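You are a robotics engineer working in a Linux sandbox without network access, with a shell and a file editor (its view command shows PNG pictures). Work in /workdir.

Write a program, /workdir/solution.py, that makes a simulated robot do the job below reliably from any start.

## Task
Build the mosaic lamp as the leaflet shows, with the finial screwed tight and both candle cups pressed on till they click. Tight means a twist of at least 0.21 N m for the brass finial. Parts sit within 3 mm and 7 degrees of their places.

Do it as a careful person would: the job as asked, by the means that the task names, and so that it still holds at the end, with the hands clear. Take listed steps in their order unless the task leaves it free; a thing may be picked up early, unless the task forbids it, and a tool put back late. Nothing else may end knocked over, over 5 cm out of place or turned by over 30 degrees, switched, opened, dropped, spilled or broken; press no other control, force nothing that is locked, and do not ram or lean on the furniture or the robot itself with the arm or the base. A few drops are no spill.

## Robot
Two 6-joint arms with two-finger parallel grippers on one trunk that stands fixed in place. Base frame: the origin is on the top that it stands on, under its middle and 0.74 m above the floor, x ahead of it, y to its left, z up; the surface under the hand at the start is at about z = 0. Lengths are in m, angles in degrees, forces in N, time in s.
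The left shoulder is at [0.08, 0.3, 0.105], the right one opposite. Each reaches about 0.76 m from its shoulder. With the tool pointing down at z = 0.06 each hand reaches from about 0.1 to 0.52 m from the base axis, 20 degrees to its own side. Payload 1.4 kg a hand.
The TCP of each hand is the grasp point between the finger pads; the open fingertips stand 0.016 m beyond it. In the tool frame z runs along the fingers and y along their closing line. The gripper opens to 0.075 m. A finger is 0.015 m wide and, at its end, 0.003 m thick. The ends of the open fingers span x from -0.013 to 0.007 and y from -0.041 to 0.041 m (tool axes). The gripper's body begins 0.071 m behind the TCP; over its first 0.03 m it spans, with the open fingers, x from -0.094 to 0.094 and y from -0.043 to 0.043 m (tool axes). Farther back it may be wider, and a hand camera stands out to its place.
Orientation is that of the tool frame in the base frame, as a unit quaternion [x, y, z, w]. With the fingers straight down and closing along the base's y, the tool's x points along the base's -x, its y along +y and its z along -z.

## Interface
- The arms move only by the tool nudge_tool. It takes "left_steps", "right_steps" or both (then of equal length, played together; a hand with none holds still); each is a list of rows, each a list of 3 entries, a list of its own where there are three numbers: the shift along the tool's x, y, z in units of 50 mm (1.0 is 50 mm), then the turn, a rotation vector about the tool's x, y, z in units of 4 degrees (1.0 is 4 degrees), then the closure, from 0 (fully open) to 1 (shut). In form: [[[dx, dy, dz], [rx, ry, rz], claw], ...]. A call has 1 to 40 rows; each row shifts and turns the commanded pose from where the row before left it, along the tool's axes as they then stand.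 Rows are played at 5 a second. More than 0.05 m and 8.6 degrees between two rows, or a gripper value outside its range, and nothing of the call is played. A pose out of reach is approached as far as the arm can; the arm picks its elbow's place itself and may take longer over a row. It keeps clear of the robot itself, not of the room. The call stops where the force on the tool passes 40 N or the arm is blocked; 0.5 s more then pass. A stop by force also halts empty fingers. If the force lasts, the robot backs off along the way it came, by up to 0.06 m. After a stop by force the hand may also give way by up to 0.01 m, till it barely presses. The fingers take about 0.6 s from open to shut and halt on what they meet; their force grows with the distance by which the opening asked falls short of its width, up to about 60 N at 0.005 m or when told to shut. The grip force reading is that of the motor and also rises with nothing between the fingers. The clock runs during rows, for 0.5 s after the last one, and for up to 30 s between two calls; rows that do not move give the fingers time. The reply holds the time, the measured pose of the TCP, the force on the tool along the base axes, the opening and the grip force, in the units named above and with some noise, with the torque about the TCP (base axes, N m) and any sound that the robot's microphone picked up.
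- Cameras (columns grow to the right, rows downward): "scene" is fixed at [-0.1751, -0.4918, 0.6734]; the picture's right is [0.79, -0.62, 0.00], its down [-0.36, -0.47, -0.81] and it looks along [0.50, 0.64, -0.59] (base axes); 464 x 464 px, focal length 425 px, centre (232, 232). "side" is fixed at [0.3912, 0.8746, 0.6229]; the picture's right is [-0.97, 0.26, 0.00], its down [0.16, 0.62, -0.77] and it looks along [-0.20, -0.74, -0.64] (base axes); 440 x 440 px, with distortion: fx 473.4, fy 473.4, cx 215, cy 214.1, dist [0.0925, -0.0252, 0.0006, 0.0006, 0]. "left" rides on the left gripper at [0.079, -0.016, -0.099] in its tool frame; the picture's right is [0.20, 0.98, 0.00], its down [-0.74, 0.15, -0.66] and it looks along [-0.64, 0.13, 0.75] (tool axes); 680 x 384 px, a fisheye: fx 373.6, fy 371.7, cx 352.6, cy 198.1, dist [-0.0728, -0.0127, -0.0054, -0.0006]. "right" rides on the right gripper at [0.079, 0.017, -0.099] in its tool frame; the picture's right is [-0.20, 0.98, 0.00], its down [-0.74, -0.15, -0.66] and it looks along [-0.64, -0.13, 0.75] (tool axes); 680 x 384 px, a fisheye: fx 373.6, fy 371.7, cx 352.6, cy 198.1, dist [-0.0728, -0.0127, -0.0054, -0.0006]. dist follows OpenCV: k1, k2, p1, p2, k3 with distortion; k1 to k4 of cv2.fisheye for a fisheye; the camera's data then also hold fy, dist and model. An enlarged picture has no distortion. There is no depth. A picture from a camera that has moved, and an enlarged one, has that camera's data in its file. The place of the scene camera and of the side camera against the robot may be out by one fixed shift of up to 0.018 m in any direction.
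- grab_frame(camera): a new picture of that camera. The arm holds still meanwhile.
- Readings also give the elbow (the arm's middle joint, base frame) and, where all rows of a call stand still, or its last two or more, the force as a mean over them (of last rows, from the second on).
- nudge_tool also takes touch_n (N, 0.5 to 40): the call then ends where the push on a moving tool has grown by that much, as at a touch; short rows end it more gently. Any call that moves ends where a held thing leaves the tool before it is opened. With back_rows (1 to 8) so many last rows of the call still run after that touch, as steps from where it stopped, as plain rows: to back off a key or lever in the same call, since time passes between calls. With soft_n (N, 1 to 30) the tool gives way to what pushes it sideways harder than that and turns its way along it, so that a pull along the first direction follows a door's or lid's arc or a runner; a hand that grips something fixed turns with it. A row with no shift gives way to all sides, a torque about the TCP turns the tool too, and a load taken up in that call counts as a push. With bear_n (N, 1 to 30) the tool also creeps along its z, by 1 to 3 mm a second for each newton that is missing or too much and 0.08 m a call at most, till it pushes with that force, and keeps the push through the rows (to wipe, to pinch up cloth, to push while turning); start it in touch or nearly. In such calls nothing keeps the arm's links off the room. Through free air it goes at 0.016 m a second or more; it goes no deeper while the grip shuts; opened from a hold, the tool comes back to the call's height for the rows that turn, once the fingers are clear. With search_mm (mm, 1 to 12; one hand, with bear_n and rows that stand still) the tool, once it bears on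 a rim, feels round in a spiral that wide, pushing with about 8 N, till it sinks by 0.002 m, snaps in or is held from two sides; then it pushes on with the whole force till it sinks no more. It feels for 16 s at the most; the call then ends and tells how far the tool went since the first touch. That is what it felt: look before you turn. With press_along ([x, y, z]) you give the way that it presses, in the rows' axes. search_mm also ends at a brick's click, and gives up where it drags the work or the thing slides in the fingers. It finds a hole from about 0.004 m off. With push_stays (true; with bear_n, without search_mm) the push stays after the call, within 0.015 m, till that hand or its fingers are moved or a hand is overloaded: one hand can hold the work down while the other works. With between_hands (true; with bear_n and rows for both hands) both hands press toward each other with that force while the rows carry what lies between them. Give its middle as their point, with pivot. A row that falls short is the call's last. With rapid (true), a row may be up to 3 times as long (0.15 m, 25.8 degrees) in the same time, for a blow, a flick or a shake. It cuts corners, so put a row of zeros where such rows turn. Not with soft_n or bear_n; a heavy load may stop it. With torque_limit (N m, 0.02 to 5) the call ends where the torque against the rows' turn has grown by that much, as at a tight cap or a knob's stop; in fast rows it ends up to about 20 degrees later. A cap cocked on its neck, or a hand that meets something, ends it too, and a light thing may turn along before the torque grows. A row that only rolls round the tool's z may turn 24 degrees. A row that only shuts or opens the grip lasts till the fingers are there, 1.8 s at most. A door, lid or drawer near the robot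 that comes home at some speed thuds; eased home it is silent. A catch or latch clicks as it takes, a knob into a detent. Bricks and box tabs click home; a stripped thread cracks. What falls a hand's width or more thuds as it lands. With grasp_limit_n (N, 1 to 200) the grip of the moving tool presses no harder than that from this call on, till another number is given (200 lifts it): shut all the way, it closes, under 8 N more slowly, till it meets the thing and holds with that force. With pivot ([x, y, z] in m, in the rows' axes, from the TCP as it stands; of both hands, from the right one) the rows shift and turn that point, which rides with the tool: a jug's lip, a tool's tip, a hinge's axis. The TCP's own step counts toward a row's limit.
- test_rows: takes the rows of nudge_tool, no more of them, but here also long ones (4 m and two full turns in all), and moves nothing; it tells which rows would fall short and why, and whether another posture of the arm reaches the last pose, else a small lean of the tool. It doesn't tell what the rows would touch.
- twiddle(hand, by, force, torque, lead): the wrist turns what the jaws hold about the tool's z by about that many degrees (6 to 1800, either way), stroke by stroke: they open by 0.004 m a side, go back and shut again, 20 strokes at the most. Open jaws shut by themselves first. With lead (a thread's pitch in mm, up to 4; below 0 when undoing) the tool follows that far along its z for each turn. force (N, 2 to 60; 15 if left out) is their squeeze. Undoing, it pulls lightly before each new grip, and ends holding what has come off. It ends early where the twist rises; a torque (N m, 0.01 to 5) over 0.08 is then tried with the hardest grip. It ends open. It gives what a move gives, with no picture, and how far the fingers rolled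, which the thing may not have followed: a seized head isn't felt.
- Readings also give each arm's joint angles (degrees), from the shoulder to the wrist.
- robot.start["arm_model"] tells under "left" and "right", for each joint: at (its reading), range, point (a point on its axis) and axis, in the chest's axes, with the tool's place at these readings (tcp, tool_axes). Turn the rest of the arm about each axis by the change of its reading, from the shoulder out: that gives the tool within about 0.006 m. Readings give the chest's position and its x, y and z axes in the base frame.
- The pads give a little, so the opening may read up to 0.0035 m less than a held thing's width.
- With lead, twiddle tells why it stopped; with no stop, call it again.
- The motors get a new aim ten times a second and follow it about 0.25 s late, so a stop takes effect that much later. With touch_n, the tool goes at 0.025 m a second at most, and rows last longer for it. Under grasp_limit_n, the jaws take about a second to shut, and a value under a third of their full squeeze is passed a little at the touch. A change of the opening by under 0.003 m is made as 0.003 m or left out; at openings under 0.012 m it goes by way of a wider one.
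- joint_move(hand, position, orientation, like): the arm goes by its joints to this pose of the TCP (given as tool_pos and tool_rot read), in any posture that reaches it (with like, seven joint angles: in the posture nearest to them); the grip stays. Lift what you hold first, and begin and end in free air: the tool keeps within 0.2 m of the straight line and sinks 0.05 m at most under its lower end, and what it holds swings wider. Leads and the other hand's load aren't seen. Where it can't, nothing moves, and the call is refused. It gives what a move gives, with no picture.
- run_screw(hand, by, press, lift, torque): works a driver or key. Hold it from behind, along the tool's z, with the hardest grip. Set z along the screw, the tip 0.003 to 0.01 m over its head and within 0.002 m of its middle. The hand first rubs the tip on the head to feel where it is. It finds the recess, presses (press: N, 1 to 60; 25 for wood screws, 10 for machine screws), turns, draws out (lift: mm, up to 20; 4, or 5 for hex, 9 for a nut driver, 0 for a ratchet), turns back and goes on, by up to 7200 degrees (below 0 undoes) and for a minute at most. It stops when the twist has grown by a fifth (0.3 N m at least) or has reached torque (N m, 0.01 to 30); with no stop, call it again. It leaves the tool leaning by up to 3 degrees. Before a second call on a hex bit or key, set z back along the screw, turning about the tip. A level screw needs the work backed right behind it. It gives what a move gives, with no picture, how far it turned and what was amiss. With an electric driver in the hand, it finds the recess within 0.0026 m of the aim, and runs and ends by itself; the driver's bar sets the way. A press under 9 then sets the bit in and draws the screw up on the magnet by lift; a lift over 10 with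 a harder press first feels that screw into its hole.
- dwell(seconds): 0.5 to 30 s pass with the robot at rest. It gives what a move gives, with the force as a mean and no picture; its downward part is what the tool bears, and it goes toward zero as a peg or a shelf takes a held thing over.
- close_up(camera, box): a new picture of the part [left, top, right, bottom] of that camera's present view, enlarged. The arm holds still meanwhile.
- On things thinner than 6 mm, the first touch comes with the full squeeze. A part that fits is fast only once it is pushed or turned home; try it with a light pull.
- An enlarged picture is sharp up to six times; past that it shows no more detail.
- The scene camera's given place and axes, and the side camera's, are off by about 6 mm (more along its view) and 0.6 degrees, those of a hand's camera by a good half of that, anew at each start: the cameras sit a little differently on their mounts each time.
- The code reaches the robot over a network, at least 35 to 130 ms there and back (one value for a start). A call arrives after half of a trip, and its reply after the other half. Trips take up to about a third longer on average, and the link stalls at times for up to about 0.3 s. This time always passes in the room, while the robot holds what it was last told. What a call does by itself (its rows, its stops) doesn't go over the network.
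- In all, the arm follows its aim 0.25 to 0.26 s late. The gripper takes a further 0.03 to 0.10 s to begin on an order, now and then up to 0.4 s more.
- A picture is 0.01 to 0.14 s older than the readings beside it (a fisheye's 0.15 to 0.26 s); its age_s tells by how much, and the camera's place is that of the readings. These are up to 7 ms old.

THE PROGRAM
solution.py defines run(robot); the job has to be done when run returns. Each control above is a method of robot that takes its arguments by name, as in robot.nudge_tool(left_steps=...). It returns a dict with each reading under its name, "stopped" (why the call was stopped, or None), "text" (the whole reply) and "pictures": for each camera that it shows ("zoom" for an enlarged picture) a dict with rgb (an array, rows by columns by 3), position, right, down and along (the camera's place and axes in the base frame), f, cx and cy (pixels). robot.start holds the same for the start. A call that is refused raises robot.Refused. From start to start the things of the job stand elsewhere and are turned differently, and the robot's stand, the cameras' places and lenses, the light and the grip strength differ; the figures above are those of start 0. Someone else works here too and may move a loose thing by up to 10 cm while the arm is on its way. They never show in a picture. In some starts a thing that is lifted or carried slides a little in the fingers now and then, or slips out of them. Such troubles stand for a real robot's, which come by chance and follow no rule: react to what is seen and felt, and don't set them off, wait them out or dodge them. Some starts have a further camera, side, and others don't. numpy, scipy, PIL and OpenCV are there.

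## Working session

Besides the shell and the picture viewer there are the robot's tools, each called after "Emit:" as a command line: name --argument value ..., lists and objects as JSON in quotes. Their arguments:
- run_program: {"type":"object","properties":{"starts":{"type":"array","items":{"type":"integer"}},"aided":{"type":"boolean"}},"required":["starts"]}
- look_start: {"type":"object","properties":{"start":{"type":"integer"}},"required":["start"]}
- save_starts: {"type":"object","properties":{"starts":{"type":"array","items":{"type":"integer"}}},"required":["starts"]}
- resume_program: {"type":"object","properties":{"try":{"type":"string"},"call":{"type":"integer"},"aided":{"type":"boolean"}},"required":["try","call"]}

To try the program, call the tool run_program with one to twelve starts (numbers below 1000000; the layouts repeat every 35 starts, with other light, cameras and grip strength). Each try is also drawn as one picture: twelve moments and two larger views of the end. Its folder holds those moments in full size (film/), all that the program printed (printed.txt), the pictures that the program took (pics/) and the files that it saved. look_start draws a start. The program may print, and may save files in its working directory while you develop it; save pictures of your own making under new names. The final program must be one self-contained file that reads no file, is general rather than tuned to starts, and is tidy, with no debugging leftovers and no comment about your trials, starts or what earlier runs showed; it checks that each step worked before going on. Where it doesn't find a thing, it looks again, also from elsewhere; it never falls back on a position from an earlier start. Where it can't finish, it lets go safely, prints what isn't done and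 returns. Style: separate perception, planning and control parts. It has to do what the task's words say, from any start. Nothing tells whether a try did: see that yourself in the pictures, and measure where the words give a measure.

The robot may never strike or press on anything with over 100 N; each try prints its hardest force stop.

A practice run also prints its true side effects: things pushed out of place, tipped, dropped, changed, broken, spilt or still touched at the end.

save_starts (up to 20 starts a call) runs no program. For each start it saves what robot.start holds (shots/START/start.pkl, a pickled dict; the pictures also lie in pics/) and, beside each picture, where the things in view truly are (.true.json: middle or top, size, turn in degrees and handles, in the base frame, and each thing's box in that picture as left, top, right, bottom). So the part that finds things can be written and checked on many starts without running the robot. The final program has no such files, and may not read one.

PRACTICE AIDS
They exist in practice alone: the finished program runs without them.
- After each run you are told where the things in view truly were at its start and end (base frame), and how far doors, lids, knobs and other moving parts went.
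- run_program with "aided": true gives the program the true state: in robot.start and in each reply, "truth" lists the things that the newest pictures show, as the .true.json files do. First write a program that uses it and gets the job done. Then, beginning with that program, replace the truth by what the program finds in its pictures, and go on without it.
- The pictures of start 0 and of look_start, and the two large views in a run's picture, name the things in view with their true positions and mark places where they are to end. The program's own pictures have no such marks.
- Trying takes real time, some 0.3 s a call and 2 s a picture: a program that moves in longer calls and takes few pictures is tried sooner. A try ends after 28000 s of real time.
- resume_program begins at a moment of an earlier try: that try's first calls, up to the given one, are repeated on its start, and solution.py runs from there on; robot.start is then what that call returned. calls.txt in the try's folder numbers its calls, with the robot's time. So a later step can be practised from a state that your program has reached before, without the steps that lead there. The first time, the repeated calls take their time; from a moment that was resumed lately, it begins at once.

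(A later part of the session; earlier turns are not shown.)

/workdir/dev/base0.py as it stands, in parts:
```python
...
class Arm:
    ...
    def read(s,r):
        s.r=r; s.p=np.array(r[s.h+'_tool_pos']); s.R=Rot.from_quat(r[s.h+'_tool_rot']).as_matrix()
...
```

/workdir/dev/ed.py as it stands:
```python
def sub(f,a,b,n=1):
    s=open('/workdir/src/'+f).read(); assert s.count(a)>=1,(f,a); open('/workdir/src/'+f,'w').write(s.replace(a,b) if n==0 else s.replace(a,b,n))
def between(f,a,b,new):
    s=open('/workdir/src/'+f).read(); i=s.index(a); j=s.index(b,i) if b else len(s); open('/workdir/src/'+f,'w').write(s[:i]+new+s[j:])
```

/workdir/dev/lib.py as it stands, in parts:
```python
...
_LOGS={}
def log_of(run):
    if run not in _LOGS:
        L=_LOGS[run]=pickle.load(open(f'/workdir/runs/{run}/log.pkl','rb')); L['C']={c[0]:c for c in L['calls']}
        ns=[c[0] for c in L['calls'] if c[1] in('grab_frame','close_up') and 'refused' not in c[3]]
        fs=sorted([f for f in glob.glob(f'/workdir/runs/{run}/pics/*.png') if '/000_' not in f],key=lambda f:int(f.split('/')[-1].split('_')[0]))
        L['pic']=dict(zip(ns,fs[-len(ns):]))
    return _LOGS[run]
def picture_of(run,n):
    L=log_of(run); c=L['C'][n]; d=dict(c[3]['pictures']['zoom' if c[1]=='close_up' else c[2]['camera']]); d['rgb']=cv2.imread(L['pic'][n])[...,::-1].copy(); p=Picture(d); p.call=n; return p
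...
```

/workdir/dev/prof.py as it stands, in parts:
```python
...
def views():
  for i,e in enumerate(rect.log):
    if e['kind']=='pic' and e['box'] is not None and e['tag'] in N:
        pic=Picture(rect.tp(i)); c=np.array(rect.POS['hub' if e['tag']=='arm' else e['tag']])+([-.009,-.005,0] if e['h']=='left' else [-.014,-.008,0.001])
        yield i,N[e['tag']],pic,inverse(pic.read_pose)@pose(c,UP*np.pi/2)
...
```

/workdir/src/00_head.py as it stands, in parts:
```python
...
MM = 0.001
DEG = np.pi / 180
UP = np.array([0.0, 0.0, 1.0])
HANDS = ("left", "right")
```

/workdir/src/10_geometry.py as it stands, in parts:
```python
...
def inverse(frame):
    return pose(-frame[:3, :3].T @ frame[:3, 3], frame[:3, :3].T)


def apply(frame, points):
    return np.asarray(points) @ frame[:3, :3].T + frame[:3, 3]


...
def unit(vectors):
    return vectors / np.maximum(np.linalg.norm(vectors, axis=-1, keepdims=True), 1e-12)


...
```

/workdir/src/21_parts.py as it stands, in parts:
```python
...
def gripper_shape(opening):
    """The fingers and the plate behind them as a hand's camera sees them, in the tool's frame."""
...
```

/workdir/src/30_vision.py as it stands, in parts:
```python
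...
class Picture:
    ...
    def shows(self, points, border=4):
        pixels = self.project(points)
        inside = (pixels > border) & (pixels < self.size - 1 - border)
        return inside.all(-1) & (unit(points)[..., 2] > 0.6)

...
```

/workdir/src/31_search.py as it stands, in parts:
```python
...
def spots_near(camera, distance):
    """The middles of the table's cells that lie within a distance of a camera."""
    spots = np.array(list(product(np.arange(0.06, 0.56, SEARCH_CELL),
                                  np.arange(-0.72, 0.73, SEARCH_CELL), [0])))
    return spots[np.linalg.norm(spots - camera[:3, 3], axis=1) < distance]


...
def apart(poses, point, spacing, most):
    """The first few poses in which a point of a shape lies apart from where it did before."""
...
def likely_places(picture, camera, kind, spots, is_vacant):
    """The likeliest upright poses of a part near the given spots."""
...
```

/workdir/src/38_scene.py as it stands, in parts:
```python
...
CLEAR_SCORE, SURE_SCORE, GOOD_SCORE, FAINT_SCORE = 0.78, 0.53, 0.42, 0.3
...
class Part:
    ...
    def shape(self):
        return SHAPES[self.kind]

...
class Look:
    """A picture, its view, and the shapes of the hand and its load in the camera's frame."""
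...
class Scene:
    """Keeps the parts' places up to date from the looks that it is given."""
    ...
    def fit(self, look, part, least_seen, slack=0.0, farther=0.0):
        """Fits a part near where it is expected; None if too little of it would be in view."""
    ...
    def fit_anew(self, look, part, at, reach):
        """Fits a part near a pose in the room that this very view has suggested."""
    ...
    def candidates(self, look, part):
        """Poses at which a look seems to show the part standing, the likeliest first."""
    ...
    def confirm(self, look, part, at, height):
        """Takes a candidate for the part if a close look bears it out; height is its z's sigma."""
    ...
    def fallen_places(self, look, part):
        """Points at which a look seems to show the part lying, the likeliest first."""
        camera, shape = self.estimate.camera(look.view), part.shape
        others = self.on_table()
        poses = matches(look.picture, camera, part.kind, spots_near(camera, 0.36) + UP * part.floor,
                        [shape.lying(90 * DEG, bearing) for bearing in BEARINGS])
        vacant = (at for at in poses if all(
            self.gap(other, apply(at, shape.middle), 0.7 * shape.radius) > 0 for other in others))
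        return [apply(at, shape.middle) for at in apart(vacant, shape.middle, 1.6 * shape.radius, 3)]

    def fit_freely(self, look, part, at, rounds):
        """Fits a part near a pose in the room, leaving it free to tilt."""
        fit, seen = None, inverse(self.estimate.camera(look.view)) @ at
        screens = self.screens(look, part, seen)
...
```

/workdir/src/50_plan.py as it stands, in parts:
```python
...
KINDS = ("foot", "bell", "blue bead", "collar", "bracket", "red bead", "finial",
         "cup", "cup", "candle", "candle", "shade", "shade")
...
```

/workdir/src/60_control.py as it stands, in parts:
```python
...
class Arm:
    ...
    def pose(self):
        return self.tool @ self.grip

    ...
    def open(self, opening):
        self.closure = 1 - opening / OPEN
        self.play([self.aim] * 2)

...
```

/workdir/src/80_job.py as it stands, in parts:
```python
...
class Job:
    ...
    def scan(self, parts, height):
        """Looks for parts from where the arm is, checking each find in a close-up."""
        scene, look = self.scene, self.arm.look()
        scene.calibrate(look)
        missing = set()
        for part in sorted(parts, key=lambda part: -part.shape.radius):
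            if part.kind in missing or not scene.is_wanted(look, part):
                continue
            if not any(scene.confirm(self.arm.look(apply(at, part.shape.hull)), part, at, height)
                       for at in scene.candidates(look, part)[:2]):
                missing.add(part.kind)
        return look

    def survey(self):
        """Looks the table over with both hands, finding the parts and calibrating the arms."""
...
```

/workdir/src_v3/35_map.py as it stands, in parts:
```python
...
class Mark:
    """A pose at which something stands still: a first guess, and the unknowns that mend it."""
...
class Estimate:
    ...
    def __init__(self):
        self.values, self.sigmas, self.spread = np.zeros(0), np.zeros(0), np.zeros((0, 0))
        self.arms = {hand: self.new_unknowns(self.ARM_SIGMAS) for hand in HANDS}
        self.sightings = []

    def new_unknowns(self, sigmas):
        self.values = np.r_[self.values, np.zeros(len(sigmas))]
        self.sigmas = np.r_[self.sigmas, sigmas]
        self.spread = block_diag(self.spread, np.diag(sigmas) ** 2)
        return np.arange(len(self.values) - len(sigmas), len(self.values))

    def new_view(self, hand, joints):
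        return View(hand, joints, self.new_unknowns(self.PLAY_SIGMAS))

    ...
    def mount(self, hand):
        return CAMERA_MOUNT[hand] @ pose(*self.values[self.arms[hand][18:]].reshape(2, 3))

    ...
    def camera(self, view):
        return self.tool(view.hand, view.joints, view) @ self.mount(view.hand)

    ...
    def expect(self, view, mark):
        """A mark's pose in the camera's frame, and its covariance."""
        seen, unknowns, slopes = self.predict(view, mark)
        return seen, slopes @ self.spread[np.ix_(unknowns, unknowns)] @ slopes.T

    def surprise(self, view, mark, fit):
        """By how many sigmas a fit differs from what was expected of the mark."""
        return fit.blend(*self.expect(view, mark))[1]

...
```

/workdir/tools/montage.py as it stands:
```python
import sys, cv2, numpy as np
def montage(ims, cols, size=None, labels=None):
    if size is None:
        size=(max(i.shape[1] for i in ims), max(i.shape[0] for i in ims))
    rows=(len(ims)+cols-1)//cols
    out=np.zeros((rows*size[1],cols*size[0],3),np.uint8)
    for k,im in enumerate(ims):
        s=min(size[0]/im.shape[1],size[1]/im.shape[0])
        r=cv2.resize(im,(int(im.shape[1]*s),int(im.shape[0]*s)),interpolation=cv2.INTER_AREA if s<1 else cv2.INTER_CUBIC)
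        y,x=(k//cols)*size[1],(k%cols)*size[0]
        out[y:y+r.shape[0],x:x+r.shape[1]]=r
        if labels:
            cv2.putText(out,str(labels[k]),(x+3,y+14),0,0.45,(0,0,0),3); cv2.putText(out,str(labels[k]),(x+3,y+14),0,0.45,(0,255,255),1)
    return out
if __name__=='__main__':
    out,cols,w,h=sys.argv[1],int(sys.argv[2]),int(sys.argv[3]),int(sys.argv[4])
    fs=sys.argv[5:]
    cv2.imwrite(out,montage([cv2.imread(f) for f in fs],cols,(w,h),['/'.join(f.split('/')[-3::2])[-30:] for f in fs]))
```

```bash
cd /workdir && grep -h " off " runs/0*/say.txt | sed 's/  */ /g; s/\[[0-9]* [0-9]*s\]//' | awk '{k=$1 int($6) int($7) int($8); if(!(k in s)){s[k]=1; print}}' | cut -c1-110; grep " off " runs/008_start3/say.txt; diff <(sed -n '/def fit_anew/,/def fallen_places/p' src/38_scene.py) <(sed -n '/def fit_anew/,/def measure_stem/p' runs/008_start3/solution.py)
```

```text
 left off [-0.4 0.1 -0.3 -1.2 1. 1.2] base [-5.9 -0.7 -1.1] [ 0.1 -0.4 -0. ] mount [0.7 2.3 7.7]
 right off [ 0.2 -0.4 0.4 2.2 -0.9 1.4] base [ 8.6 4.2 -5.4] [-0.3 -0.6 0. ] mount [ 1.9 1.5 -1.8]
 left off [-0.6 0.5 -0.1 0.9 0.3 1.5] base [-1.2 0.7 -0.3] [ 0.1 -0.5 -0. ] mount [-3.4 3.5 3.4]
 right off [-0.3 -0.6 0.7 3.2 0.5 -1.3] base [ 2.5 -1.3 -5.8] [-0. -0.7 -0. ] mount [ 4.1 -1.4 -4.9]
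 left off [-0.4 0.2 -0.1 -1.3 0.9 1.1] base [-5.1 -1.4 -0. ] [ 0.1 -0.3 -0. ] mount [0.6 2.3 7.7]
 left off [ 0.1 0.1 0.2 3.2 -0.8 3.5] base [ 1. -1.2 -1.7] [-0.1 -0.6 0. ] mount [ 0.1 -0.6 -2.4]
 right off [-0.4 -0.8 0.5 4.1 0.3 6.4] base [-0. 1.4 -7.9] [-0.2 -0.6 -0. ] mount [ 0.2 0.7 -1. ]
 right off [ 1. -0.6 0.2 -1.9 -1.9 -3.4] base [-2.4 1.5 -3.5] [ 0.2 -0.5 0. ] mount [-3.5 -4.8 -4. ]
 left off [ 0.5 0. -0.2 1.5 0.1 -0.3] base [ 4.5 -1.9 -2. ] [-0.1 -0.1 0. ] mount [ 2.5 -1.5 -1.2]
 right off [ 0.8 -0.6 0.1 -1.8 -0.7 1.7] base [-4.7 0.9 -3.1] [-0.1 -0.6 0. ] mount [-1.7 -0. 0.8]
 left off [-0.1 0.1 -0.5 -0.6 0.4 0.5] base [-3.9 -2.2 -0.2] [ 0.2 -0.1 -0. ] mount [-0.7 2.6 3.3]
 right off [-0.5 0. 0.2 0.8 0.7 2.7] base [ 4.5 3.4 -3.2] [-0.2 -0.5 -0. ] mount [-2.5 -1.7 1.8]
 left off [-0.3 0.4 -0.1 1. 0.3 1.4] base [-2.8 1.2 -0.1] [ 0.1 -0.5 -0. ] mount [-3.4 3.5 3.4]
 left off [-0.6 -0.2 -0.5 -4.3 -1.4 0.3] base [-7.5 1. 0.4] [ 0.1 0. -0. ] mount [ 0.4 1.8 -1.1]
 right off [-0.8 -0.2 0.4 2.2 -1.8 -2.3] base [ 7.7 1.3 -3.4] [-0.3 -1. -0. ] mount [-4.7 1.9 0.6]
 right off [-0.5 -0.3 0.3 1. 0.6 2.7] base [ 4.1 4.1 -4.6] [-0.3 -0.9 -0. ] mount [-2.6 -1.6 1.8]
 left off [-0.4 0.7 -0.4 1.9 2. -1.8] base [ 1.4 0.5 -0. ] [-0.1 -0.3 -0. ] mount [-6. 1.6 -3.4]
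 right off [-0. -0.3 0.2 0.9 0.5 -5.8] base [-0.4 -1.3 -5.3] [ 0.1 -1. -0. ] mount [-0.8 0.6 5.3]
 left off [-0.1 0.1 -0.1 -2. 0.8 2.1] base [-2.5 0.4 0.2] [ 0. -0.4 -0. ] mount [-3.6 2.9 1. ]
 right off [-0.5 -0.5 0.5 -0.6 1.4 -0.7] base [ 2.5 -0.4 -3.4] [-0. -0.8 -0. ] mount [ 2.8 -0.9 -1.4]
 left off [-0.5 0.3 -0.3 -0.9 1.6 1.7] base [-4.1 -0.3 -0.2] [ 0. -0.4 -0. ] mount [ 1.8 -1.9 -4.1]
 right off [-0.6 -0.4 0.7 1.8 0.8 -1.1] base [ 4.8 0.5 -3.6] [-0.1 -0.8 -0. ] mount [2.6 1.8 2.3]
 left off [-1.5 -0.1 -0.5 -2.9 -2.5 -1.3] base [ -7.9 -23.8 -0.7] [ 0.1 -0.1 -0.1] mount [ 0.6 -1.2 -3.9]
 right off [ 0.3 -1.6 0.2 5.5 -1.7 0.8] base [11.9 30.3 -7.6] [ 0.5 -0.1 0. ] mount [ 0.1 -2.7 -5.5]
 left off [ 0.6 -0.3 0.1 2.9 -0.9 -0.2] base [ 3.6 -1.6 -4.6] [ 0.2 -0.5 0. ] mount [ 1.8 -2.9 6.1]
 right off [ 0. -0.5 0.1 0.4 0.3 -1.9] base [-3.8 0.9 -3.4] [-0.3 -0.7 0. ] mount [-2.6 -0.8 6.4]
 left off [-0.4 0.3 -0.1 1.9 1.8 -1.8] base [ 1.5 0.2 -1.9] [-0. -0.6 -0. ] mount [-6.1 1.5 -3.4]
 right off [-1.1 -0.7 0.6 5.2 -1.2 1.5] base [10.4 1.4 -7.3] [-0.3 -0.6 -0. ] mount [ 0.7 -2.8 -5.1]
 left off [ 0. 0.3 -0.4 -1. 0.2 0.5] base [-0.8 0.1 -2.1] [-0.1 -0.6 0. ] mount [-1.5 -4.5 2.5]
 right off [-0.1 -0.4 -0.1 -1. 0.6 0.4] base [ 0.7 0.1 -4.1] [ 0. -0.8 -0. ] mount [ 0.1 3.2 -2.2]
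 left off [ 0.8 -0. 0.1 3.4 -1.5 3.5] base [ 2.9 2.3 -3.1] [ 0.1 -0.5 0. ] mount [-3.7 -0.7 -1.4]
 right off [-0.7 -0.2 0.5 0.8 3.5 -0.8] base [-2.4 -4.5 -3.7] [-0.1 -1.1 -0. ] mount [ 2.7 -0.1 2.7]
 left off [ 0. -0.3 0.1 -2.7 -1.2 1.9] base [-2. -0.5 -1. ] [ 0.3 -0.5 -0. ] mount [ 0.2 1.7 -1.5]
 right off [-0.1 0. 0.6 -1.7 -2. -0. ] base [ 0.7 2.4 -0.8] [-0.1 -1. -0. ] mount [ 1.7 1.5 -3.4]
 left off [-0.2 0.4 0.2 1.4 2.2 1.3] base [ 1. -2.2 -1.8] [ 0.1 -1. -0. ] mount [-2. -0.5 2.8]
 right off [-0.4 -0.2 0.4 0.9 -0.4 -1.7] base [ 3.9 -0.5 -3.8] [ 0. -1.1 -0. ] mount [1.4 0.8 8.6]
 left off [-0. 0. 0.2 3.3 -0.8 3.6] base [ 1.5 -1. -3.9] [-0.2 -0.9 -0. ] mount [-0. -0.7 -2.5]
 right off [ 0. 0.3 0.2 -0.4 -2. -0.7] base [ 0. 0.5 -3. ] [0.4 0.8 0. ] mount [ 0.2 0.9 -1.2]
[46 75s] left off [ 0.1  0.1  0.2  3.2 -0.8  3.5] base [ 1.  -1.2 -1.7] [-0.1 -0.6  0. ] mount [ 0.1 -0.6 -2.4]
[46 75s] right off [-0.4 -0.8  0.5  4.1  0.3  6.4] base [-0.   1.4 -7.9] [-0.2 -0.6 -0. ] mount [ 0.2  0.7 -1. ]
1,40d0
<     def fit_anew(self, look, part, at, reach):
<         """Fits a part near a pose in the room that this very view has suggested."""
<         seen = inverse(self.estimate.camera(look.view)) @ at
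<         spread = covariance(4 * MM, DEG)
<         spread[3:, 3:] += np.outer(seen[:3, 2], seen[:3, 2]) * (5 * DEG) ** 2
<         fit = fit_shape(look.picture, part.shape, seen, spread, self.screens(look, part, seen), reach)
<         if fit: dev_fit(look, "new " + part.kind, fit, 0)  #DEV
<         return fit
< 
<     def candidates(self, look, part):
<         """Poses at which a look seems to show the part standing, the likeliest first."""
<         def is_vacant(point, radius):
<             return all(self.gap(other, point, radius) > margin for other, margin in margins.items())
< 
<         margins = {other: self.doubt(look, other) * (1 if other.kind == part.kind else -1)
<                    for other in self.on_table() if other is not part}
<         camera = self.estimate.camera(look.view)
<         spots = spots_near(camera, 0.48) + UP * part.floor
<         fits = [self.fit_anew(look, part, at, 3 * MM)
<                 for at in likely_places(look.picture, camera, part.kind, spots, is_vacant)]
<         fits = [fit for fit in fits if fit and fit.score > FAINT_SCORE
<                 and fit.seen > (0.6 if part is self.foot else 0.8)]
<         return [camera @ fit.pose for fit in sorted(fits, key=lambda fit: -fit.score)]
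< 
<     def confirm(self, look, part, at, height):
<         """Takes a candidate for the part if a close look bears it out; height is its z's sigma."""
<         fit, before = self.fit_anew(look, part, at, 2 * MM), part.mark
<         if not fit or fit.score < (GOOD_SCORE if part is self.foot else SURE_SCORE):
<             return False
<         if not part.mark:
<             self.assume(part, pose([*at[:2, 3], part.floor], UP * yaw_of(at)), 0.05, height, 0.1 * DEG)
<         dev_say("confirm", part.kind, bool(before), fit.score, self.estimate.surprise(look.view, part.mark, fit), at[:3, 3] / MM)  #DEV
<         if self.estimate.surprise(look.view, part.mark, fit) > 6:
<             part.mark = before
<             return False
<         part.home = part.home or part.mark
<         self.keep(look, part, fit)
<         return True
< 
<     def fallen_places(self, look, part):
```

```bash
cd /workdir && ls -t dev | tr '\n' ' '; grep -l "survey" dev/*.py; cat src/10_geometry.py | sed -n 1,142p
```

```text
x_tiptest.py x_tip.py x_tipgo.py x_old.py t_shade2.py t_shade.py t_fall.py t_feas.py x_tipdata.py t_brk2.py t_route.py t_round.py t_drift.py t_links.py shim.py t_plan.py t_brk.py t_probe2.py t_probe.py x_probe.py x_strip.py x_go.py t_s.py ed.py t_tw.py t_conf.py t_surv.py t_grip.py t_line.py t_cup.py say.sh lib.py prof3.py x_screw.py fits.py moves.py t_det.py survey.py t_map.py prof2.py fing.py prof.py rect.py e3.py e2.py fitk.py sfm.py e1.py base0.py dev/x_tiptest.py
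# ======================================================================================
# Geometry: poses and the arms' kinematics
# ======================================================================================

def pose(position=(0, 0, 0), turn=None):
    """A 4 x 4 pose from a position and a rotation vector or matrix."""
    result = np.eye(4)
    result[:3, 3] = position
    if turn is not None:
        turn = np.asarray(turn, float)
        result[:3, :3] = turn if turn.ndim == 2 else cv2.Rodrigues(turn)[0]
    return result


def inverse(frame):
    return pose(-frame[:3, :3].T @ frame[:3, 3], frame[:3, :3].T)


def apply(frame, points):
    return np.asarray(points) @ frame[:3, :3].T + frame[:3, 3]


def moved(frame, shift, turn=(0, 0, 0)):
    """The pose shifted, and turned about its own origin, along its parent's axes."""
    return pose(frame[:3, 3] + shift, pose(turn=turn)[:3, :3] @ frame[:3, :3])


def difference(a, b):
    """The shift and turn, as one 6-vector, that bring pose b to pose a (see moved)."""
    turn = Rotation.from_matrix(a[:3, :3] @ b[:3, :3].T).as_rotvec()
    return np.r_[a[:3, 3] - b[:3, 3], turn]


def unit(vectors):
    return vectors / np.maximum(np.linalg.norm(vectors, axis=-1, keepdims=True), 1e-12)


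def length(vector):
    return float(np.linalg.norm(vector))


def turn_between(a, b):
    """The shortest rotation vector that turns direction a into direction b."""
    axis = np.cross(a, b)
    return unit(axis) * np.arctan2(length(axis), np.dot(a, b))


def tilt_of(frame):
    return float(np.arccos(np.clip(frame[2, 2], -1, 1)))


def yaw_of(frame):
    return float(np.arctan2(frame[1, 0], frame[0, 0]))


def wrap(angle, period=2 * np.pi):
    return (angle + period / 2) % period - period / 2


def covariance(shift, turn):
    return np.diag([shift] * 3 + [turn] * 3) ** 2


def lever(arm):
    """Maps a shift and turn about one point to the same motion about a point `arm` away."""
    result = np.eye(6)
    result[:3, 3:] = np.cross(arm, np.eye(3))
    return result


# Joint angles count from: upper arm upright, forearm ahead, fingers down.  Each link is
# the way to a joint from the one before, and that joint's axis.
ARM_BASE = {"left": np.array([0.06, 0.3, 0.105]), "right": np.array([0.06, -0.3, 0.105])}
LINKS = (((0, 0, 0), 2), ((0.02, 0, 0), 1), ((0, 0, 0.264), 1), ((0.245, 0, 0.06), 1),
         ((0, 0, -0.074), 0), ((0, 0, 0), 2))
FLANGE = pose((-0.044, 0, -0.1663), np.diag([-1.0, 1.0, -1.0]))
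LINK_RADIUS = 0.047
JOINT_LOW = np.array([-148, -88, -88, -178, -88, -118]) * DEG
JOINT_HIGH = np.array([148, 118, 85, -2, 88, 118]) * DEG


def arm_chain(hand, joints):
    """The tool's pose, and a point on each joint's axis with that axis."""
    frame, points, axes = pose(ARM_BASE[hand]), [], []
    for angle, (way, axis) in zip(joints, LINKS):
        frame = frame @ pose(way, np.eye(3)[axis] * angle)
        points.append(frame[:3, 3])
        axes.append(frame[:3, axis])
    return frame @ FLANGE, np.array(points), np.array(axes)


def tool_pose(hand, joints):
    return arm_chain(hand, joints)[0]


def jacobian(hand, joints):
    """The tool's shift and turn for each joint's turn (6 x 6)."""
    tool, points, axes = arm_chain(hand, joints)
    return np.vstack([np.cross(axes, tool[:3, 3] - points).T, axes.T])


def weight_levers(hand, joints):
    """The lever with which the hand's weight turns each joint."""
    tool, points, axes = arm_chain(hand, joints)
    return -np.cross(axes, apply(tool, (-0.04, 0, -0.085)) - points)[:, 2]


def link_balls(hand, joints):
    """The middles of balls of LINK_RADIUS that take up the elbow, forearm and wrist."""
    _, (_, shoulder, elbow, wrist, hub, _), axes = arm_chain(hand, joints)
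    return np.vstack([np.linspace(shoulder, elbow, 7)[4:], np.linspace(elbow, wrist, 7)[1:],
                      hub + np.outer((0, 0.035, 0.07), axes[4])])


def joints_for(hand, tool):
    """The elbow-up joint angles for a tool pose, or None if it is too far away."""
    wrist = tool @ inverse(FLANGE)
    x, y, z = wrist[:3, 3] - ARM_BASE[hand]
    swing = np.arctan2(y, x)
    rest = pose(turn=-swing * UP)[:3, :3] @ wrist[:3, :3]
    pitch = np.arctan2(rest[0, 2], rest[2, 2])
    upper, fore, drop = (length(LINKS[i][0]) for i in (2, 3, 4))
    out = np.hypot(x, y) - LINKS[1][0][0] + drop * np.sin(pitch)
    up = z + drop * np.cos(pitch)
    reach = np.hypot(out, up)
    if not 0.05 < reach < upper + fore - 0.002:
        return None
    shoulder = np.arctan2(out, up) - np.arccos(
        (upper ** 2 + reach ** 2 - fore ** 2) / (2 * upper * reach))
    forearm = np.arctan2(LINKS[3][0][2], LINKS[3][0][0]) - np.arctan2(
        up - upper * np.cos(shoulder), out - upper * np.sin(shoulder))
    return np.array([swing, shoulder, forearm - shoulder, pitch - forearm,
                     -np.arcsin(np.clip(rest[1, 2], -1, 1)), np.arctan2(rest[1, 0], rest[1, 1])])


def joint_room(joints, least_elbow=-np.pi):
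    """How far the joint nearest to its end is from it; below 0 if out of reach."""
    if joints is None:
        return -np.pi
    return float(min(*(joints - JOINT_LOW), *(JOINT_HIGH - joints), joints[2] - least_elbow))
```

```bash
cd /workdir && cat dev/t_surv.py dev/ed.py; cat src/20_shapes.py src/21_parts.py src/00_head.py
```

```text
exec(open('dev/lib.py').read())
exec(open('dev/fits.py').read().split('\n',2)[2])
run=sys.argv[1]; L=log_of(run); n0=L['ck'][0][0]
ns=[n for n in L['pic'] if n<=n0 and L['C'][n][1]=='grab_frame' and L['C'][n][2]['camera']==sys.argv[2]]
sheet([shot(run,n) for n in ns],'/tmp/a.png',H=318)

def sub(f,a,b,n=1):
    s=open('/workdir/src/'+f).read(); assert s.count(a)>=1,(f,a); open('/workdir/src/'+f,'w').write(s.replace(a,b) if n==0 else s.replace(a,b,n))
def between(f,a,b,new):
    s=open('/workdir/src/'+f).read(); i=s.index(a); j=s.index(b,i) if b else len(s); open('/workdir/src/'+f,'w').write(s[:i]+new+s[j:])
# ======================================================================================
# Geometry: solids and the edges that they show
# ======================================================================================

class Lathe:
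    """A solid of revolution about z.

    The profile lists (radius, height) in mm, from the bottom outward, upward and inward.
    A third number marks a corner that shows as an edge, and says how round it is, in mm.
    """
    CELL, BORDER = 0.1 * MM, 6 * MM

    def __init__(self, profile, x=0.0, blur=0.1):
        self.origin = np.array([x * MM, 0, 0])
        self.corners = np.array([corner[:2] for corner in profile]) * MM
        self.blur = blur * MM
        self.radius, self.top = self.corners.max(0)
        self.bottom = self.corners[:, 1].min()
        circle = np.linspace(0, 2 * np.pi, 16, endpoint=False)
        self.hull = self.origin + np.array([(r * np.cos(angle), r * np.sin(angle), z)
                                            for r, z in self.corners for angle in circle])
        sides = np.roll(self.corners, -1, 0) - self.corners
        normals = unit(sides[:, ::-1] * [1, -1])
        rings, walls = [], []
        for i, (r, z) in enumerate(self.corners):
            sharp = len(profile[i]) > 2
            for angle in np.linspace(0, 2 * np.pi, int(2 * np.pi * r / MM), endpoint=False):
                rings.append([r, z, angle, *normals[i - 1], *normals[i], sharp,
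                              profile[i][2] * MM if sharp else self.blur])
                rings[-1].append(i)  #DEV
            count = round(length(sides[i]) / MM) if normals[i, 0] > 0.05 else 0
            for share in (np.arange(count) + 0.5) / max(count, 1):
                walls.append([*(self.corners[i] + share * sides[i]), *normals[i]])
                walls[-1].append(i + share)  #DEV
        self.rings, self.walls = np.array(rings).T, np.array(walls).T
        self.tags, self.rings, self.walls = (self.rings[-1], self.walls[-1]), self.rings[:-1], self.walls[:-1]  #DEV
        size = (self.corners.max(0) - [0, self.bottom] + 2 * self.BORDER) / self.CELL
        solid = np.zeros(size[::-1].astype(int), np.uint8)
        outline = (self.corners - [0, self.bottom] + self.BORDER) / self.CELL
        outline[self.corners[:, 0] == 0, 0] = 0
        cv2.fillPoly(solid, [outline.round().astype(np.int32)], 1)
        self.depths = self.CELL * (cv2.distanceTransform(1 - solid, cv2.DIST_L2, 5)
                                   - cv2.distanceTransform(solid, cv2.DIST_L2, 5))

    def distance(self, points):
        """Distance from the surface, below 0 inside; it levels off at BORDER."""
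        x, y, z = np.moveaxis(points - self.origin, -1, 0)
        rows, columns = self.depths.shape
        row = np.clip((z - self.bottom + self.BORDER) / self.CELL + 0.5, 0, rows - 1)
        column = np.clip((np.hypot(x, y) + self.BORDER) / self.CELL + 0.5, 0, columns - 1)
        return self.depths[row.astype(int), column.astype(int)]

    def edges(self, eye):
        """Rows of point, direction and blur along the edges and the outline seen from eye."""
        x, y, height = eye - self.origin
        away, bearing = max(np.hypot(x, y), 1e-6), np.arctan2(y, x)
        r, z, angle, r1, z1, r2, z2, sharp, blur = self.rings
        out, up = away * np.cos(angle - bearing) - r, height - z
        before, after = r1 * out + z1 * up > 0, r2 * out + z2 * up > 0
        cos, sin = np.cos(angle), np.sin(angle)
        found = [np.c_[r * cos, r * sin, z, -sin, cos, 0 * r, blur]
                 [np.where(sharp > 0, before | after, before != after)]]
        tags = [self.tags[0][np.where(sharp > 0, before | after, before != after)]]  #DEV
        r, z, nr, nz = self.walls
        grazing = (nr * r - nz * (height - z)) / (nr * away)
        for side in (-1, 1):
            angle = bearing + side * np.arccos(np.clip(grazing, -1, 1))
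            cos, sin = np.cos(angle), np.sin(angle)
            found.append(np.c_[r * cos, r * sin, z, -nz * cos, -nz * sin, nr,
                               0 * r + self.blur][abs(grazing) < 1])
            tags.append(self.tags[1][abs(grazing) < 1])  #DEV
        found = np.vstack(found)
        found[:, :3] += self.origin
        found = np.c_[found, np.concatenate(tags) + 100 * self.number]  #DEV
        return found

    def hides(self, points, eye, margin):
        """Which points the solid, grown by margin, hides from the eye."""
        centre = self.origin + UP * (self.top + self.bottom) / 2
        extent = np.hypot(self.radius, (self.top - self.bottom) / 2) + abs(margin)
        rays = unit(eye - points)
        middle = ((centre - points) * rays).sum(1)
        miss = np.linalg.norm(points + rays * middle[:, None] - centre, axis=1)
        half = np.sqrt(np.maximum(extent ** 2 - miss ** 2, 0))
        near = np.maximum(middle - half, 3 * abs(margin))
        far = np.minimum(middle + half, np.linalg.norm(eye - points, axis=1))
        hit = far > near
        steps = near[hit, None] + np.outer((far - near)[hit], np.linspace(0, 1, 48) ** 1.5)
        hit[hit] = (self.distance(points[hit, None] + rays[hit, None] * steps[..., None])
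                    < margin).any(1)
        return hit


class Block:
    """A convex solid, given by its corners in mm, and the lines on it that show as edges."""

    def __init__(self, corners, lines=(), spacing=1.0):
        self.hull = np.array(corners, float) * MM
        self.planes = np.unique(ConvexHull(self.hull).equations.round(7), axis=0)
        self.lines = np.reshape(
            [np.r_[(start + share * (end - start)) * MM, unit(end - start), 0.1 * MM]
             for start, end in np.array(lines, float)
             for share in np.linspace(0.1, 0.9, round(length(end - start) / spacing))], (-1, 7))
        self.lines = np.c_[self.lines, -np.ones(len(self.lines))]  #DEV

    def edges(self, eye):
        return self.lines

    def hides(self, points, eye, margin):
        """Which points the solid, grown by margin, hides from the eye."""
        outside = points @ self.planes[:, :3].T + self.planes[:, 3] - margin
        leaving = (eye - points) @ self.planes[:, :3].T + 1e-15
        enter = np.where(leaving < 0, -outside / leaving, 0).max(1, initial=0)
        return enter < np.where(leaving > 0, -outside / leaving, 1).min(1, initial=1)


class Shape:
    """Solids that move as one.  It looks alike after each turn_period; 0 means round."""

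    def __init__(self, *solids, turn_period=0.0):
        self.solids, self.turn_period = solids, turn_period
        self.hull = np.vstack([solid.hull for solid in solids])
        self.height = self.hull[:, 2].max()
        self.radius = np.hypot(*self.hull[:, :2].T).max()
        self.middle = UP * self.height / 2
        for k, solid in enumerate(solids): solid.number = k  #DEV

    def lowest(self, at):
        return apply(at, self.hull)[:, 2].min()

    def lying(self, tilt, bearing):
        """The pose in which it touches z = 0, tilted so, with its middle over the origin."""
        at = pose(turn=Rotation.from_euler("yz", [tilt, bearing]).as_matrix()) @ pose(-self.middle)
        return moved(at, -UP * self.lowest(at))

    def standing(self, at):
        """The upright pose into which it settles from one in which it touches the ground."""
        return pose([*at[:2, 3], self.lowest(at)], UP * yaw_of(at))

    def edges(self, eye, most):
        found = thinned(np.vstack([solid.edges(eye) for solid in self.solids]), most)
        return found[~self.hides(found[:, :3], eye, -0.25 * MM)]

    def hides(self, points, eye, margin):
        return np.any([solid.hides(points, eye, margin) for solid in self.solids], axis=0)


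def thinned(rows, most):
    return rows[np.linspace(0, len(rows) - 1, min(len(rows), most)).astype(int)]


# ======================================================================================
# Geometry: the lamp's parts and the gripper (sizes in mm)
# ======================================================================================

def bead(radius, height, bore, chamfer):
    limit = np.arcsin(height / 2 / radius)
    ball = [(radius * np.cos(a), height / 2 + radius * np.sin(a))
            for a in np.linspace(-limit, limit, 15)]
    return Shape(Lathe([(bore, chamfer, 0.05), (bore + chamfer, 0, 0.05), (*ball[0], 0.05),
                        *ball[1:-1], (*ball[-1], 0.05), (bore + chamfer, height, 0.05),
                        (bore, height - chamfer, 0.05)]))


def square_bar(side, bottom, top, rounding=0.0):
    """A square bar that shows its upright edges and those of its top."""
    low, high, lid = ([(x * half, y * half, z) for x, y in ((1, 1), (-1, 1), (-1, -1), (1, -1))]
                      for half, z in ((side / 2 - rounding, bottom), (side / 2 - rounding, top),
                                      (side / 2, top)))
    return Block(low + high, [*zip(low, high), *zip(lid, lid[1:] + lid[:1])], spacing=0.4)


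PEG_X = 80
PAD = [(0, 0), (13, 0), (13, 12, 0.05), (3.7, 12, 0.2), (3.7, 20, 0.1), (2.4, 21.5, 0.05), (0, 21.5)]
SHAPES = {
    "foot": Shape(
        Lathe([(0, 0.4), (62, 0.4), (62, 7.8, 0.05), (56, 11, 0.1), (51.8, 17), (42, 22.8),
               (33, 25, 0.1), (32, 29, 0.05), (0, 29)], blur=0.3),
        Block(list(product((-4.5, 4.5), (-4.5, 4.5), (29, 121)))),
        Lathe([(0, 121), (3.8, 121), (3.8, 157), (2.8, 159, 0.05), (0, 159)], blur=0.2)),
    "bell": Shape(Lathe([(6.35, 0), (28, 0), (28, 9, 0.05), (24.5, 13.2), (20.4, 20.8), (14.8, 27.4),
                         (13, 32, 0.05), (7.85, 32, 0.05), (6.35, 30.5, 0.05)], blur=0.15)),
    "blue bead": bead(21, 34, 6.35, 1.5),
    "collar": Shape(Lathe([(6.35, 1.5, 0.05), (7.85, 0, 0.05), (14, 0), (17, 2, 0.05), (17, 10, 0.05),
                           (14, 12), (7.85, 12, 0.05), (6.35, 10.5, 0.05)], blur=0.15)),
    "bracket": Shape(
        Lathe([(0, 0), (13, 0), (13.5, 3), (13.5, 13), (13, 16, 0.05), (0, 16)], blur=0.3),
        Lathe(PAD, -PEG_X, blur=0.2), Lathe(PAD, PEG_X, blur=0.2),
        square_bar(8.7, 15.9, 16), turn_period=180 * DEG),
    "red bead": bead(15.5, 24, 4.5, 1.2),
    "finial": Shape(Lathe([(0, 9), (4.1, 9), (4.1, 0, 0.2), (10.9, 0, 0.3), (14.1, 5.4),
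                           (14.1, 16.8, 0.4), (4.7, 26.6, 0.1), (5.9, 30.6, 0.05), (0, 39.3)], blur=0.3)),
    "cup": Shape(Lathe([(0, 0), (10.6, 0), (10.6, 12), (27.1, 14.7), (28, 27, 0.05), (25.65, 26.9, 0.05),
                        (24.8, 19.9, 0.15), (18.6, 19.95, 0.05), (18.6, 16), (0, 16)], blur=0.2)),
    "candle": Shape(Lathe([(0, 0.3), (18, 0.3, 0.1), (18, 30.45, 0.05), (17.2, 32, 0.2), (0, 32)]),
                    Lathe([(0, 31.5), (0.6, 31.5), (0.6, 38.5), (0, 38.5)], blur=0.05)),
    "shade": Shape(Lathe([(21.5, 0.6, 0.05), (24.1, 0.6, 0.05), (24.1, 8), (28.1, 20), (28.8, 34),
                          (26.8, 48), (22.3, 62), (22.3, 70, 0.05), (19.6, 70, 0.05)], blur=0.4)),
}
SHOULDER = Shape(square_bar(7.95, -9, 0, rounding=0.14),
                 Block([(3.7 * np.cos(a), 3.7 * np.sin(a), z)
                        for a in np.arange(0, 360, 20) * DEG for z in (0.3, 38)]))
SHOULDER_HEIGHT = 121 * MM      # where the foot's square stem ends and its thread begins

OPEN = 0.075
PAD_MIDDLE = UP * 8 * MM
CAMERA_MOUNT = {"left": pose((0.079, -0.0164, -0.0995), (-0.5999, -0.4874, 1.3041)),
                "right": pose((0.079, 0.0164, -0.0995), (-0.5142, -0.6328, 1.6901))}


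def gripper_shape(opening):
    """The fingers and the plate behind them as a hand's camera sees them, in the tool's frame."""
    solids = [Block(list(product((-90, 9), (-70, 70), (-61, -85))))]
    for side in (-1, 1):
        tip, nail, heel, waist, shoulder, web, root, base, back = [1, side, 1] * (np.array([
            (6.1, 0, 15.2), (7, 2.5, 15.4), (-6.7, 0, 14.7), (7.3, 7.2, -12.3), (7.3, 22.7, -49.2),
            (-52.3, 1.9, -41.1), (7.3, 2.4, -64), (7.3, 23, -64), (-71, 2.4, -64)])
            + [0, opening / 2 / MM, 0])
        solids.append(Block([tip, nail, heel, waist, root, back],
                            [(nail, waist), (tip, heel), (heel, web), (tip, nail)]))
        solids.append(Block([waist, shoulder, base, root, back], [(waist, shoulder)]))
    return Shape(*solids, turn_period=360 * DEG)


"""Builds the mosaic lamp of the leaflet with a two-armed robot.

The hand cameras find every part by fitting its outline.  The same fits calibrate the
arms, so that the true place of the fingers, of what they hold and of the lamp is known
to a fraction of a millimetre.  Each step is checked before the next one begins.

Parts of this file: geometry, perception, planning, control, the job.
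Lengths are in metres and angles in radians, unless a name or a comment says otherwise.
"""
from dataclasses import dataclass, field
from itertools import chain, islice, product

import cv2
import numpy as np
from scipy.linalg import block_diag
from scipy.spatial import ConvexHull, KDTree
from scipy.spatial.transform import Rotation

MM = 0.001
DEG = np.pi / 180
UP = np.array([0.0, 0.0, 1.0])
HANDS = ("left", "right")
```

```bash
cd /workdir && cat > dev/t_boot.py <<'E'
"""offline replay of the survey with extra joint offsets: t_boot.py SEED0 SEED1 scale"""
exec(open('/workdir/dev/lib.py').read())
import time,os
RUNS=[r for r in sorted(os.listdir('/workdir/runs')) if r[:3] in('013','015','017')]
def survey_data(run):
    L=log_of(run); n0=[e[1] for e in L['ev'] if e[0]=='say' and ' scene ' in e[2]][0]; views=[]
    for c in L['calls']:
        if c[0]<=n0 and c[0] in L['pic']:
            h=c[2]['camera']
            if c[1]=='grab_frame':
                q=[e[3]['q'] for e in L['ev'] if e[0]=='move' and e[2]==h and e[1]<c[0]][-1]
                if not views or views[-1]['h']!=h or abs(views[-1]['q']-q).max()>.02: views.append(dict(h=h,q=q,n=c[0],z=[],op=c[3].get(h+'_opening',.075)))
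            else: views[-1]['z'].append(c[0])
    return views
class FakeArm:
    def __init__(s,run,est,v,dq): s.run,s.estimate,s.v=run,est,v; s.hand=v['h']; s.opening=v['op']; s.view=est.new_view(s.hand,v['q']-dq); s.pic=picture_of(run,v['n']); s.zs=None
    def look(s,points=None):
        pic=s.pic
        if points is not None:
            if s.zs is None: s.zs=[picture_of(s.run,n) for n in s.v['z']]
            seen=apply(inverse(s.estimate.camera(s.view)),points); seen=seen[pic.shows(seen,-10)]
            ok=[z for z in s.zs if len(seen) and z.shows(seen).mean()>.97]
            if ok: pic=max(ok,key=lambda z:z.focal[0])
        return Look(pic,s.view,[(gripper_shape(s.opening),inverse(s.estimate.mount(s.hand)))])
class FakeJob(Job):
    def __init__(s,run,dq): s.scene=Scene(KINDS); s.run=run; s.dq=dq; s.views=survey_data(run); s.lost=[]
    def tour(s,outlooks):
        h=outlooks[0][0]
        for v in [v for v in s.views if v['h']==h][:len(outlooks)]:
            s.arm=FakeArm(s.run,s.scene.estimate,v,s.dq[h]); yield s.arm
    def search(s,part): s.lost.append(part.kind)
def reference(run):
    r='008_start3' if run=='017_start3' else run; L=log_of(r); off={}
    for e in L['ev']:
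        if e[0]=='say' and ' off [' in e[2]: off[e[2].split()[2]]=np.array(e[2].split('off [')[1].split(']')[0].split(),float)*DEG
    return off
def trial(run,want,verbose=False):
    off=reference(run); dq={h:np.r_[0,0,0,want[h]*DEG-off[h][3:]] if want else np.zeros(6) for h in HANDS}
    _D['ev'].clear(); job=FakeJob(run,dq); t=time.process_time(); job.survey(); est=job.scene.estimate
    err=[abs(est.values[est.arms[h]][3:6]-off[h][3:]-dq[h][3:]).max()/DEG for h in HANDS]
    if verbose:
        for e in _D['ev']:
            if e[0]=='say': print(e[2][:200])
            elif e[0]=='fit' and e[3]>.4 and e[4]>.5: print('   ',e[1],e[2],round(e[3],2),round(float(e[5]),1))
    print(run,[want[h].round().astype(int).tolist() for h in HANDS] if want else '','err %.1f %.1f'%tuple(err),'n',len(est.sightings),'lost',job.lost,'%.0fs'%(time.process_time()-t),'BAD' if max(err)>1 or len(job.lost)>1 else '',flush=True); _LOGS.clear()
def case(seed,scale):
    rng=np.random.default_rng(seed); return RUNS[seed%len(RUNS)],{h:unit(rng.normal(size=3))*[2.5,1.6,2.5]*scale for h in HANDS} if scale else None
if sys.argv[0].endswith('t_boot.py'):
    for seed in range(int(sys.argv[1]),int(sys.argv[2])): trial(*case(seed,float(sys.argv[3])),verbose=len(sys.argv)>4)
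E
export OMP_NUM_THREADS=1 OPENBLAS_NUM_THREADS=1; (timeout 560 python3 dev/t_boot.py 0 10 3.6 > /tmp/b0.txt 2>&1 &) ; timeout 560 python3 dev/t_boot.py 11 21 3.6 > /tmp/b1.txt 2>&1; cat /tmp/b0.txt /tmp/b1.txt | cut -c1-200
```

```text
013_start11 [[2, -1, 9], [1, -5, 5]] err 0.1 4.0 n 37 lost ['cup', 'cup', 'candle', 'candle', 'shade', 'shade'] 40s BAD
013_start12 [[3, 5, 3], [-7, 3, 2]] err 0.1 5.9 n 41 lost ['cup', 'cup', 'candle', 'candle', 'shade', 'shade'] 39s BAD
013_start13 [[2, -4, -5], [-7, 3, 3]] err 0.1 0.3 n 84 lost [] 35s 
013_start14 [[6, -4, 1], [-7, -3, -3]] err 0.4 3.5 n 48 lost ['bell', 'cup', 'cup'] 51s BAD
013_start15 [[-3, -1, 8], [3, -5, 0]] err 7.6 0.8 n 55 lost ['bell', 'blue bead', 'bracket', 'finial'] 39s BAD
013_start2 [[-5, -5, -1], [3, 5, 1]] err 0.1 0.1 n 87 lost ['shade'] 40s 
015_start11 [[3, 3, -7], [-1, 3, 7]] err 0.3 0.3 n 55 lost ['bell', 'bracket', 'red bead', 'finial'] 43s BAD
015_start13 [[0, 4, -6], [-6, -2, -6]] err 0.4 2.5 n 30 lost ['foot', 'bell', 'blue bead', 'bracket', 'red bead', 'finial', 'cup'] 49s BAD
015_start15 [[-6, -3, -5], [-1, -6, -1]] err 0.1 0.4 n 87 lost [] 25s 
015_start19 [[0, 4, 6], [-6, -2, -6]] err 0.2 0.7 n 79 lost [] 31s 
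015_start21 [[0, 5, 5], [3, 4, -5]] err 0.2 0.2 n 59 lost ['cup', 'cup', 'shade', 'shade'] 41s BAD
015_start24 [[4, -5, 2], [0, 6, 3]] err 0.1 0.2 n 90 lost [] 36s 
015_start25 [[3, -3, -7], [-8, -1, 4]] err 0.1 8.2 n 53 lost ['cup', 'shade'] 38s BAD
015_start28 [[-7, -3, 2], [-4, 3, 7]] err 0.1 0.1 n 83 lost [] 38s 
017_start0 [[-4, 3, 7], [4, 5, -2]] err 0.2 4.9 n 60 lost [] 32s BAD
017_start11 [[8, 2, -4], [-5, -5, 0]] err 8.0 0.3 n 23 lost ['foot', 'bell', 'blue bead', 'collar', 'bracket', 'red bead', 'finial', 'cup', 'shade'] 48s BAD
017_start21 [[-3, -5, 4], [-4, 5, 3]] err 0.2 0.1 n 73 lost ['blue bead', 'cup'] 40s BAD
017_start25 [[-3, 5, 3], [-3, 2, -8]] err 0.2 7.6 n 42 lost ['cup', 'cup', 'shade', 'shade'] 41s BAD
017_start3 [[-2, 4, 7], [4, 3, -6]] err 0.2 4.0 n 42 lost ['cup', 'cup', 'candle', 'shade', 'shade'] 43s BAD
```

```bash
cd /workdir && cp -r src src_v4 && python3 - <<'E'
exec(open('dev/ed.py').read())
sub('35_map.py','''        self.sightings = []

''','''        self.certain = self.new_unknowns(np.full(6, 1e-6))
        self.sightings = []

''')
sub('35_map.py','''    def surprise(self, view, mark, fit):''','''    def likely_cameras(self, view):
        """Poses that a view's camera may well have, a few degrees of tilt apart."""
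        camera = self.camera(view)
        spread = self.expect(view, Mark(camera, self.certain))[1]
        tilting = np.c_[np.zeros((2, 3)), camera[:2, :3]]
        tilts = np.array(list(product(np.arange(-3, 4) * 3.5 * DEG, repeat=2)))
        weighed = tilts @ np.linalg.inv(tilting @ spread @ tilting.T)
        return [camera @ pose(*(spread @ tilting.T @ way).reshape(2, 3))
                for tilt, way in zip(tilts, weighed) if tilt @ way < 3.5 ** 2]

    def surprise(self, view, mark, fit):''')
between('38_scene.py','''        camera = self.estimate.camera(look.view)
        spots = spots_near(camera, 0.48)''','''    def confirm(''','''        camera, shape = self.estimate.camera(look.view), part.shape
        spots = spots_near(camera, 0.48) + UP * part.floor
        fits = [self.fit_anew(look, part, camera @ inverse(likely) @ at, 3 * MM)
                for likely in self.estimate.likely_cameras(look.view)
                for at in likely_places(look.picture, likely, part.kind, spots, is_vacant)]
        fits = [fit for fit in fits if fit and fit.score > FAINT_SCORE
                and fit.seen > (0.6 if part is self.foot else 0.8)]
        return apart((camera @ fit.pose for fit in sorted(fits, key=lambda fit: -fit.score)),
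                     shape.middle, shape.solids[0].radius, 2)

''')
sub('80_job.py',"scene.candidates(look, part)[:2]","scene.candidates(look, part)")
E
export OMP_NUM_THREADS=1 OPENBLAS_NUM_THREADS=1; (timeout 570 python3 dev/t_boot.py 0 10 3.6 > /tmp/b0.txt 2>&1 &) ; timeout 570 python3 dev/t_boot.py 13 21 3.6 > /tmp/b1.txt 2>&1; cat /tmp/b0.txt /tmp/b1.txt | cut -c1-200
```

```text
013_start11 [[2, -1, 9], [1, -5, 5]] err 0.2 0.3 n 85 lost [] 62s 
013_start12 [[3, 5, 3], [-7, 3, 2]] err 0.3 0.1 n 86 lost [] 57s 
013_start13 [[2, -4, -5], [-7, 3, 3]] err 0.1 0.2 n 85 lost [] 61s 
013_start14 [[6, -4, 1], [-7, -3, -3]] err 0.1 0.4 n 86 lost [] 61s 
013_start15 [[-3, -1, 8], [3, -5, 0]] err 0.2 0.8 n 88 lost [] 61s 
013_start2 [[-5, -5, -1], [3, 5, 1]] err 0.2 0.2 n 93 lost [] 92s 
015_start11 [[3, 3, -7], [-1, 3, 7]] err 0.3 0.2 n 80 lost ['cup'] 59s 
015_start13 [[0, 4, -6], [-6, -2, -6]] err 0.1 0.2 n 85 lost [] 54s 
015_start24 [[4, -5, 2], [0, 6, 3]] err 0.1 0.2 n 90 lost [] 59s 
015_start25 [[3, -3, -7], [-8, -1, 4]] err 0.1 0.7 n 87 lost [] 87s 
015_start28 [[-7, -3, 2], [-4, 3, 7]] err 0.2 0.1 n 83 lost [] 60s 
017_start0 [[-4, 3, 7], [4, 5, -2]] err 0.1 0.3 n 88 lost [] 169s 
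017_start11 [[8, 2, -4], [-5, -5, 0]] err 0.3 0.3 n 85 lost [] 60s 
017_start21 [[-3, -5, 4], [-4, 5, 3]] err 0.2 0.1 n 81 lost [] 55s 
```

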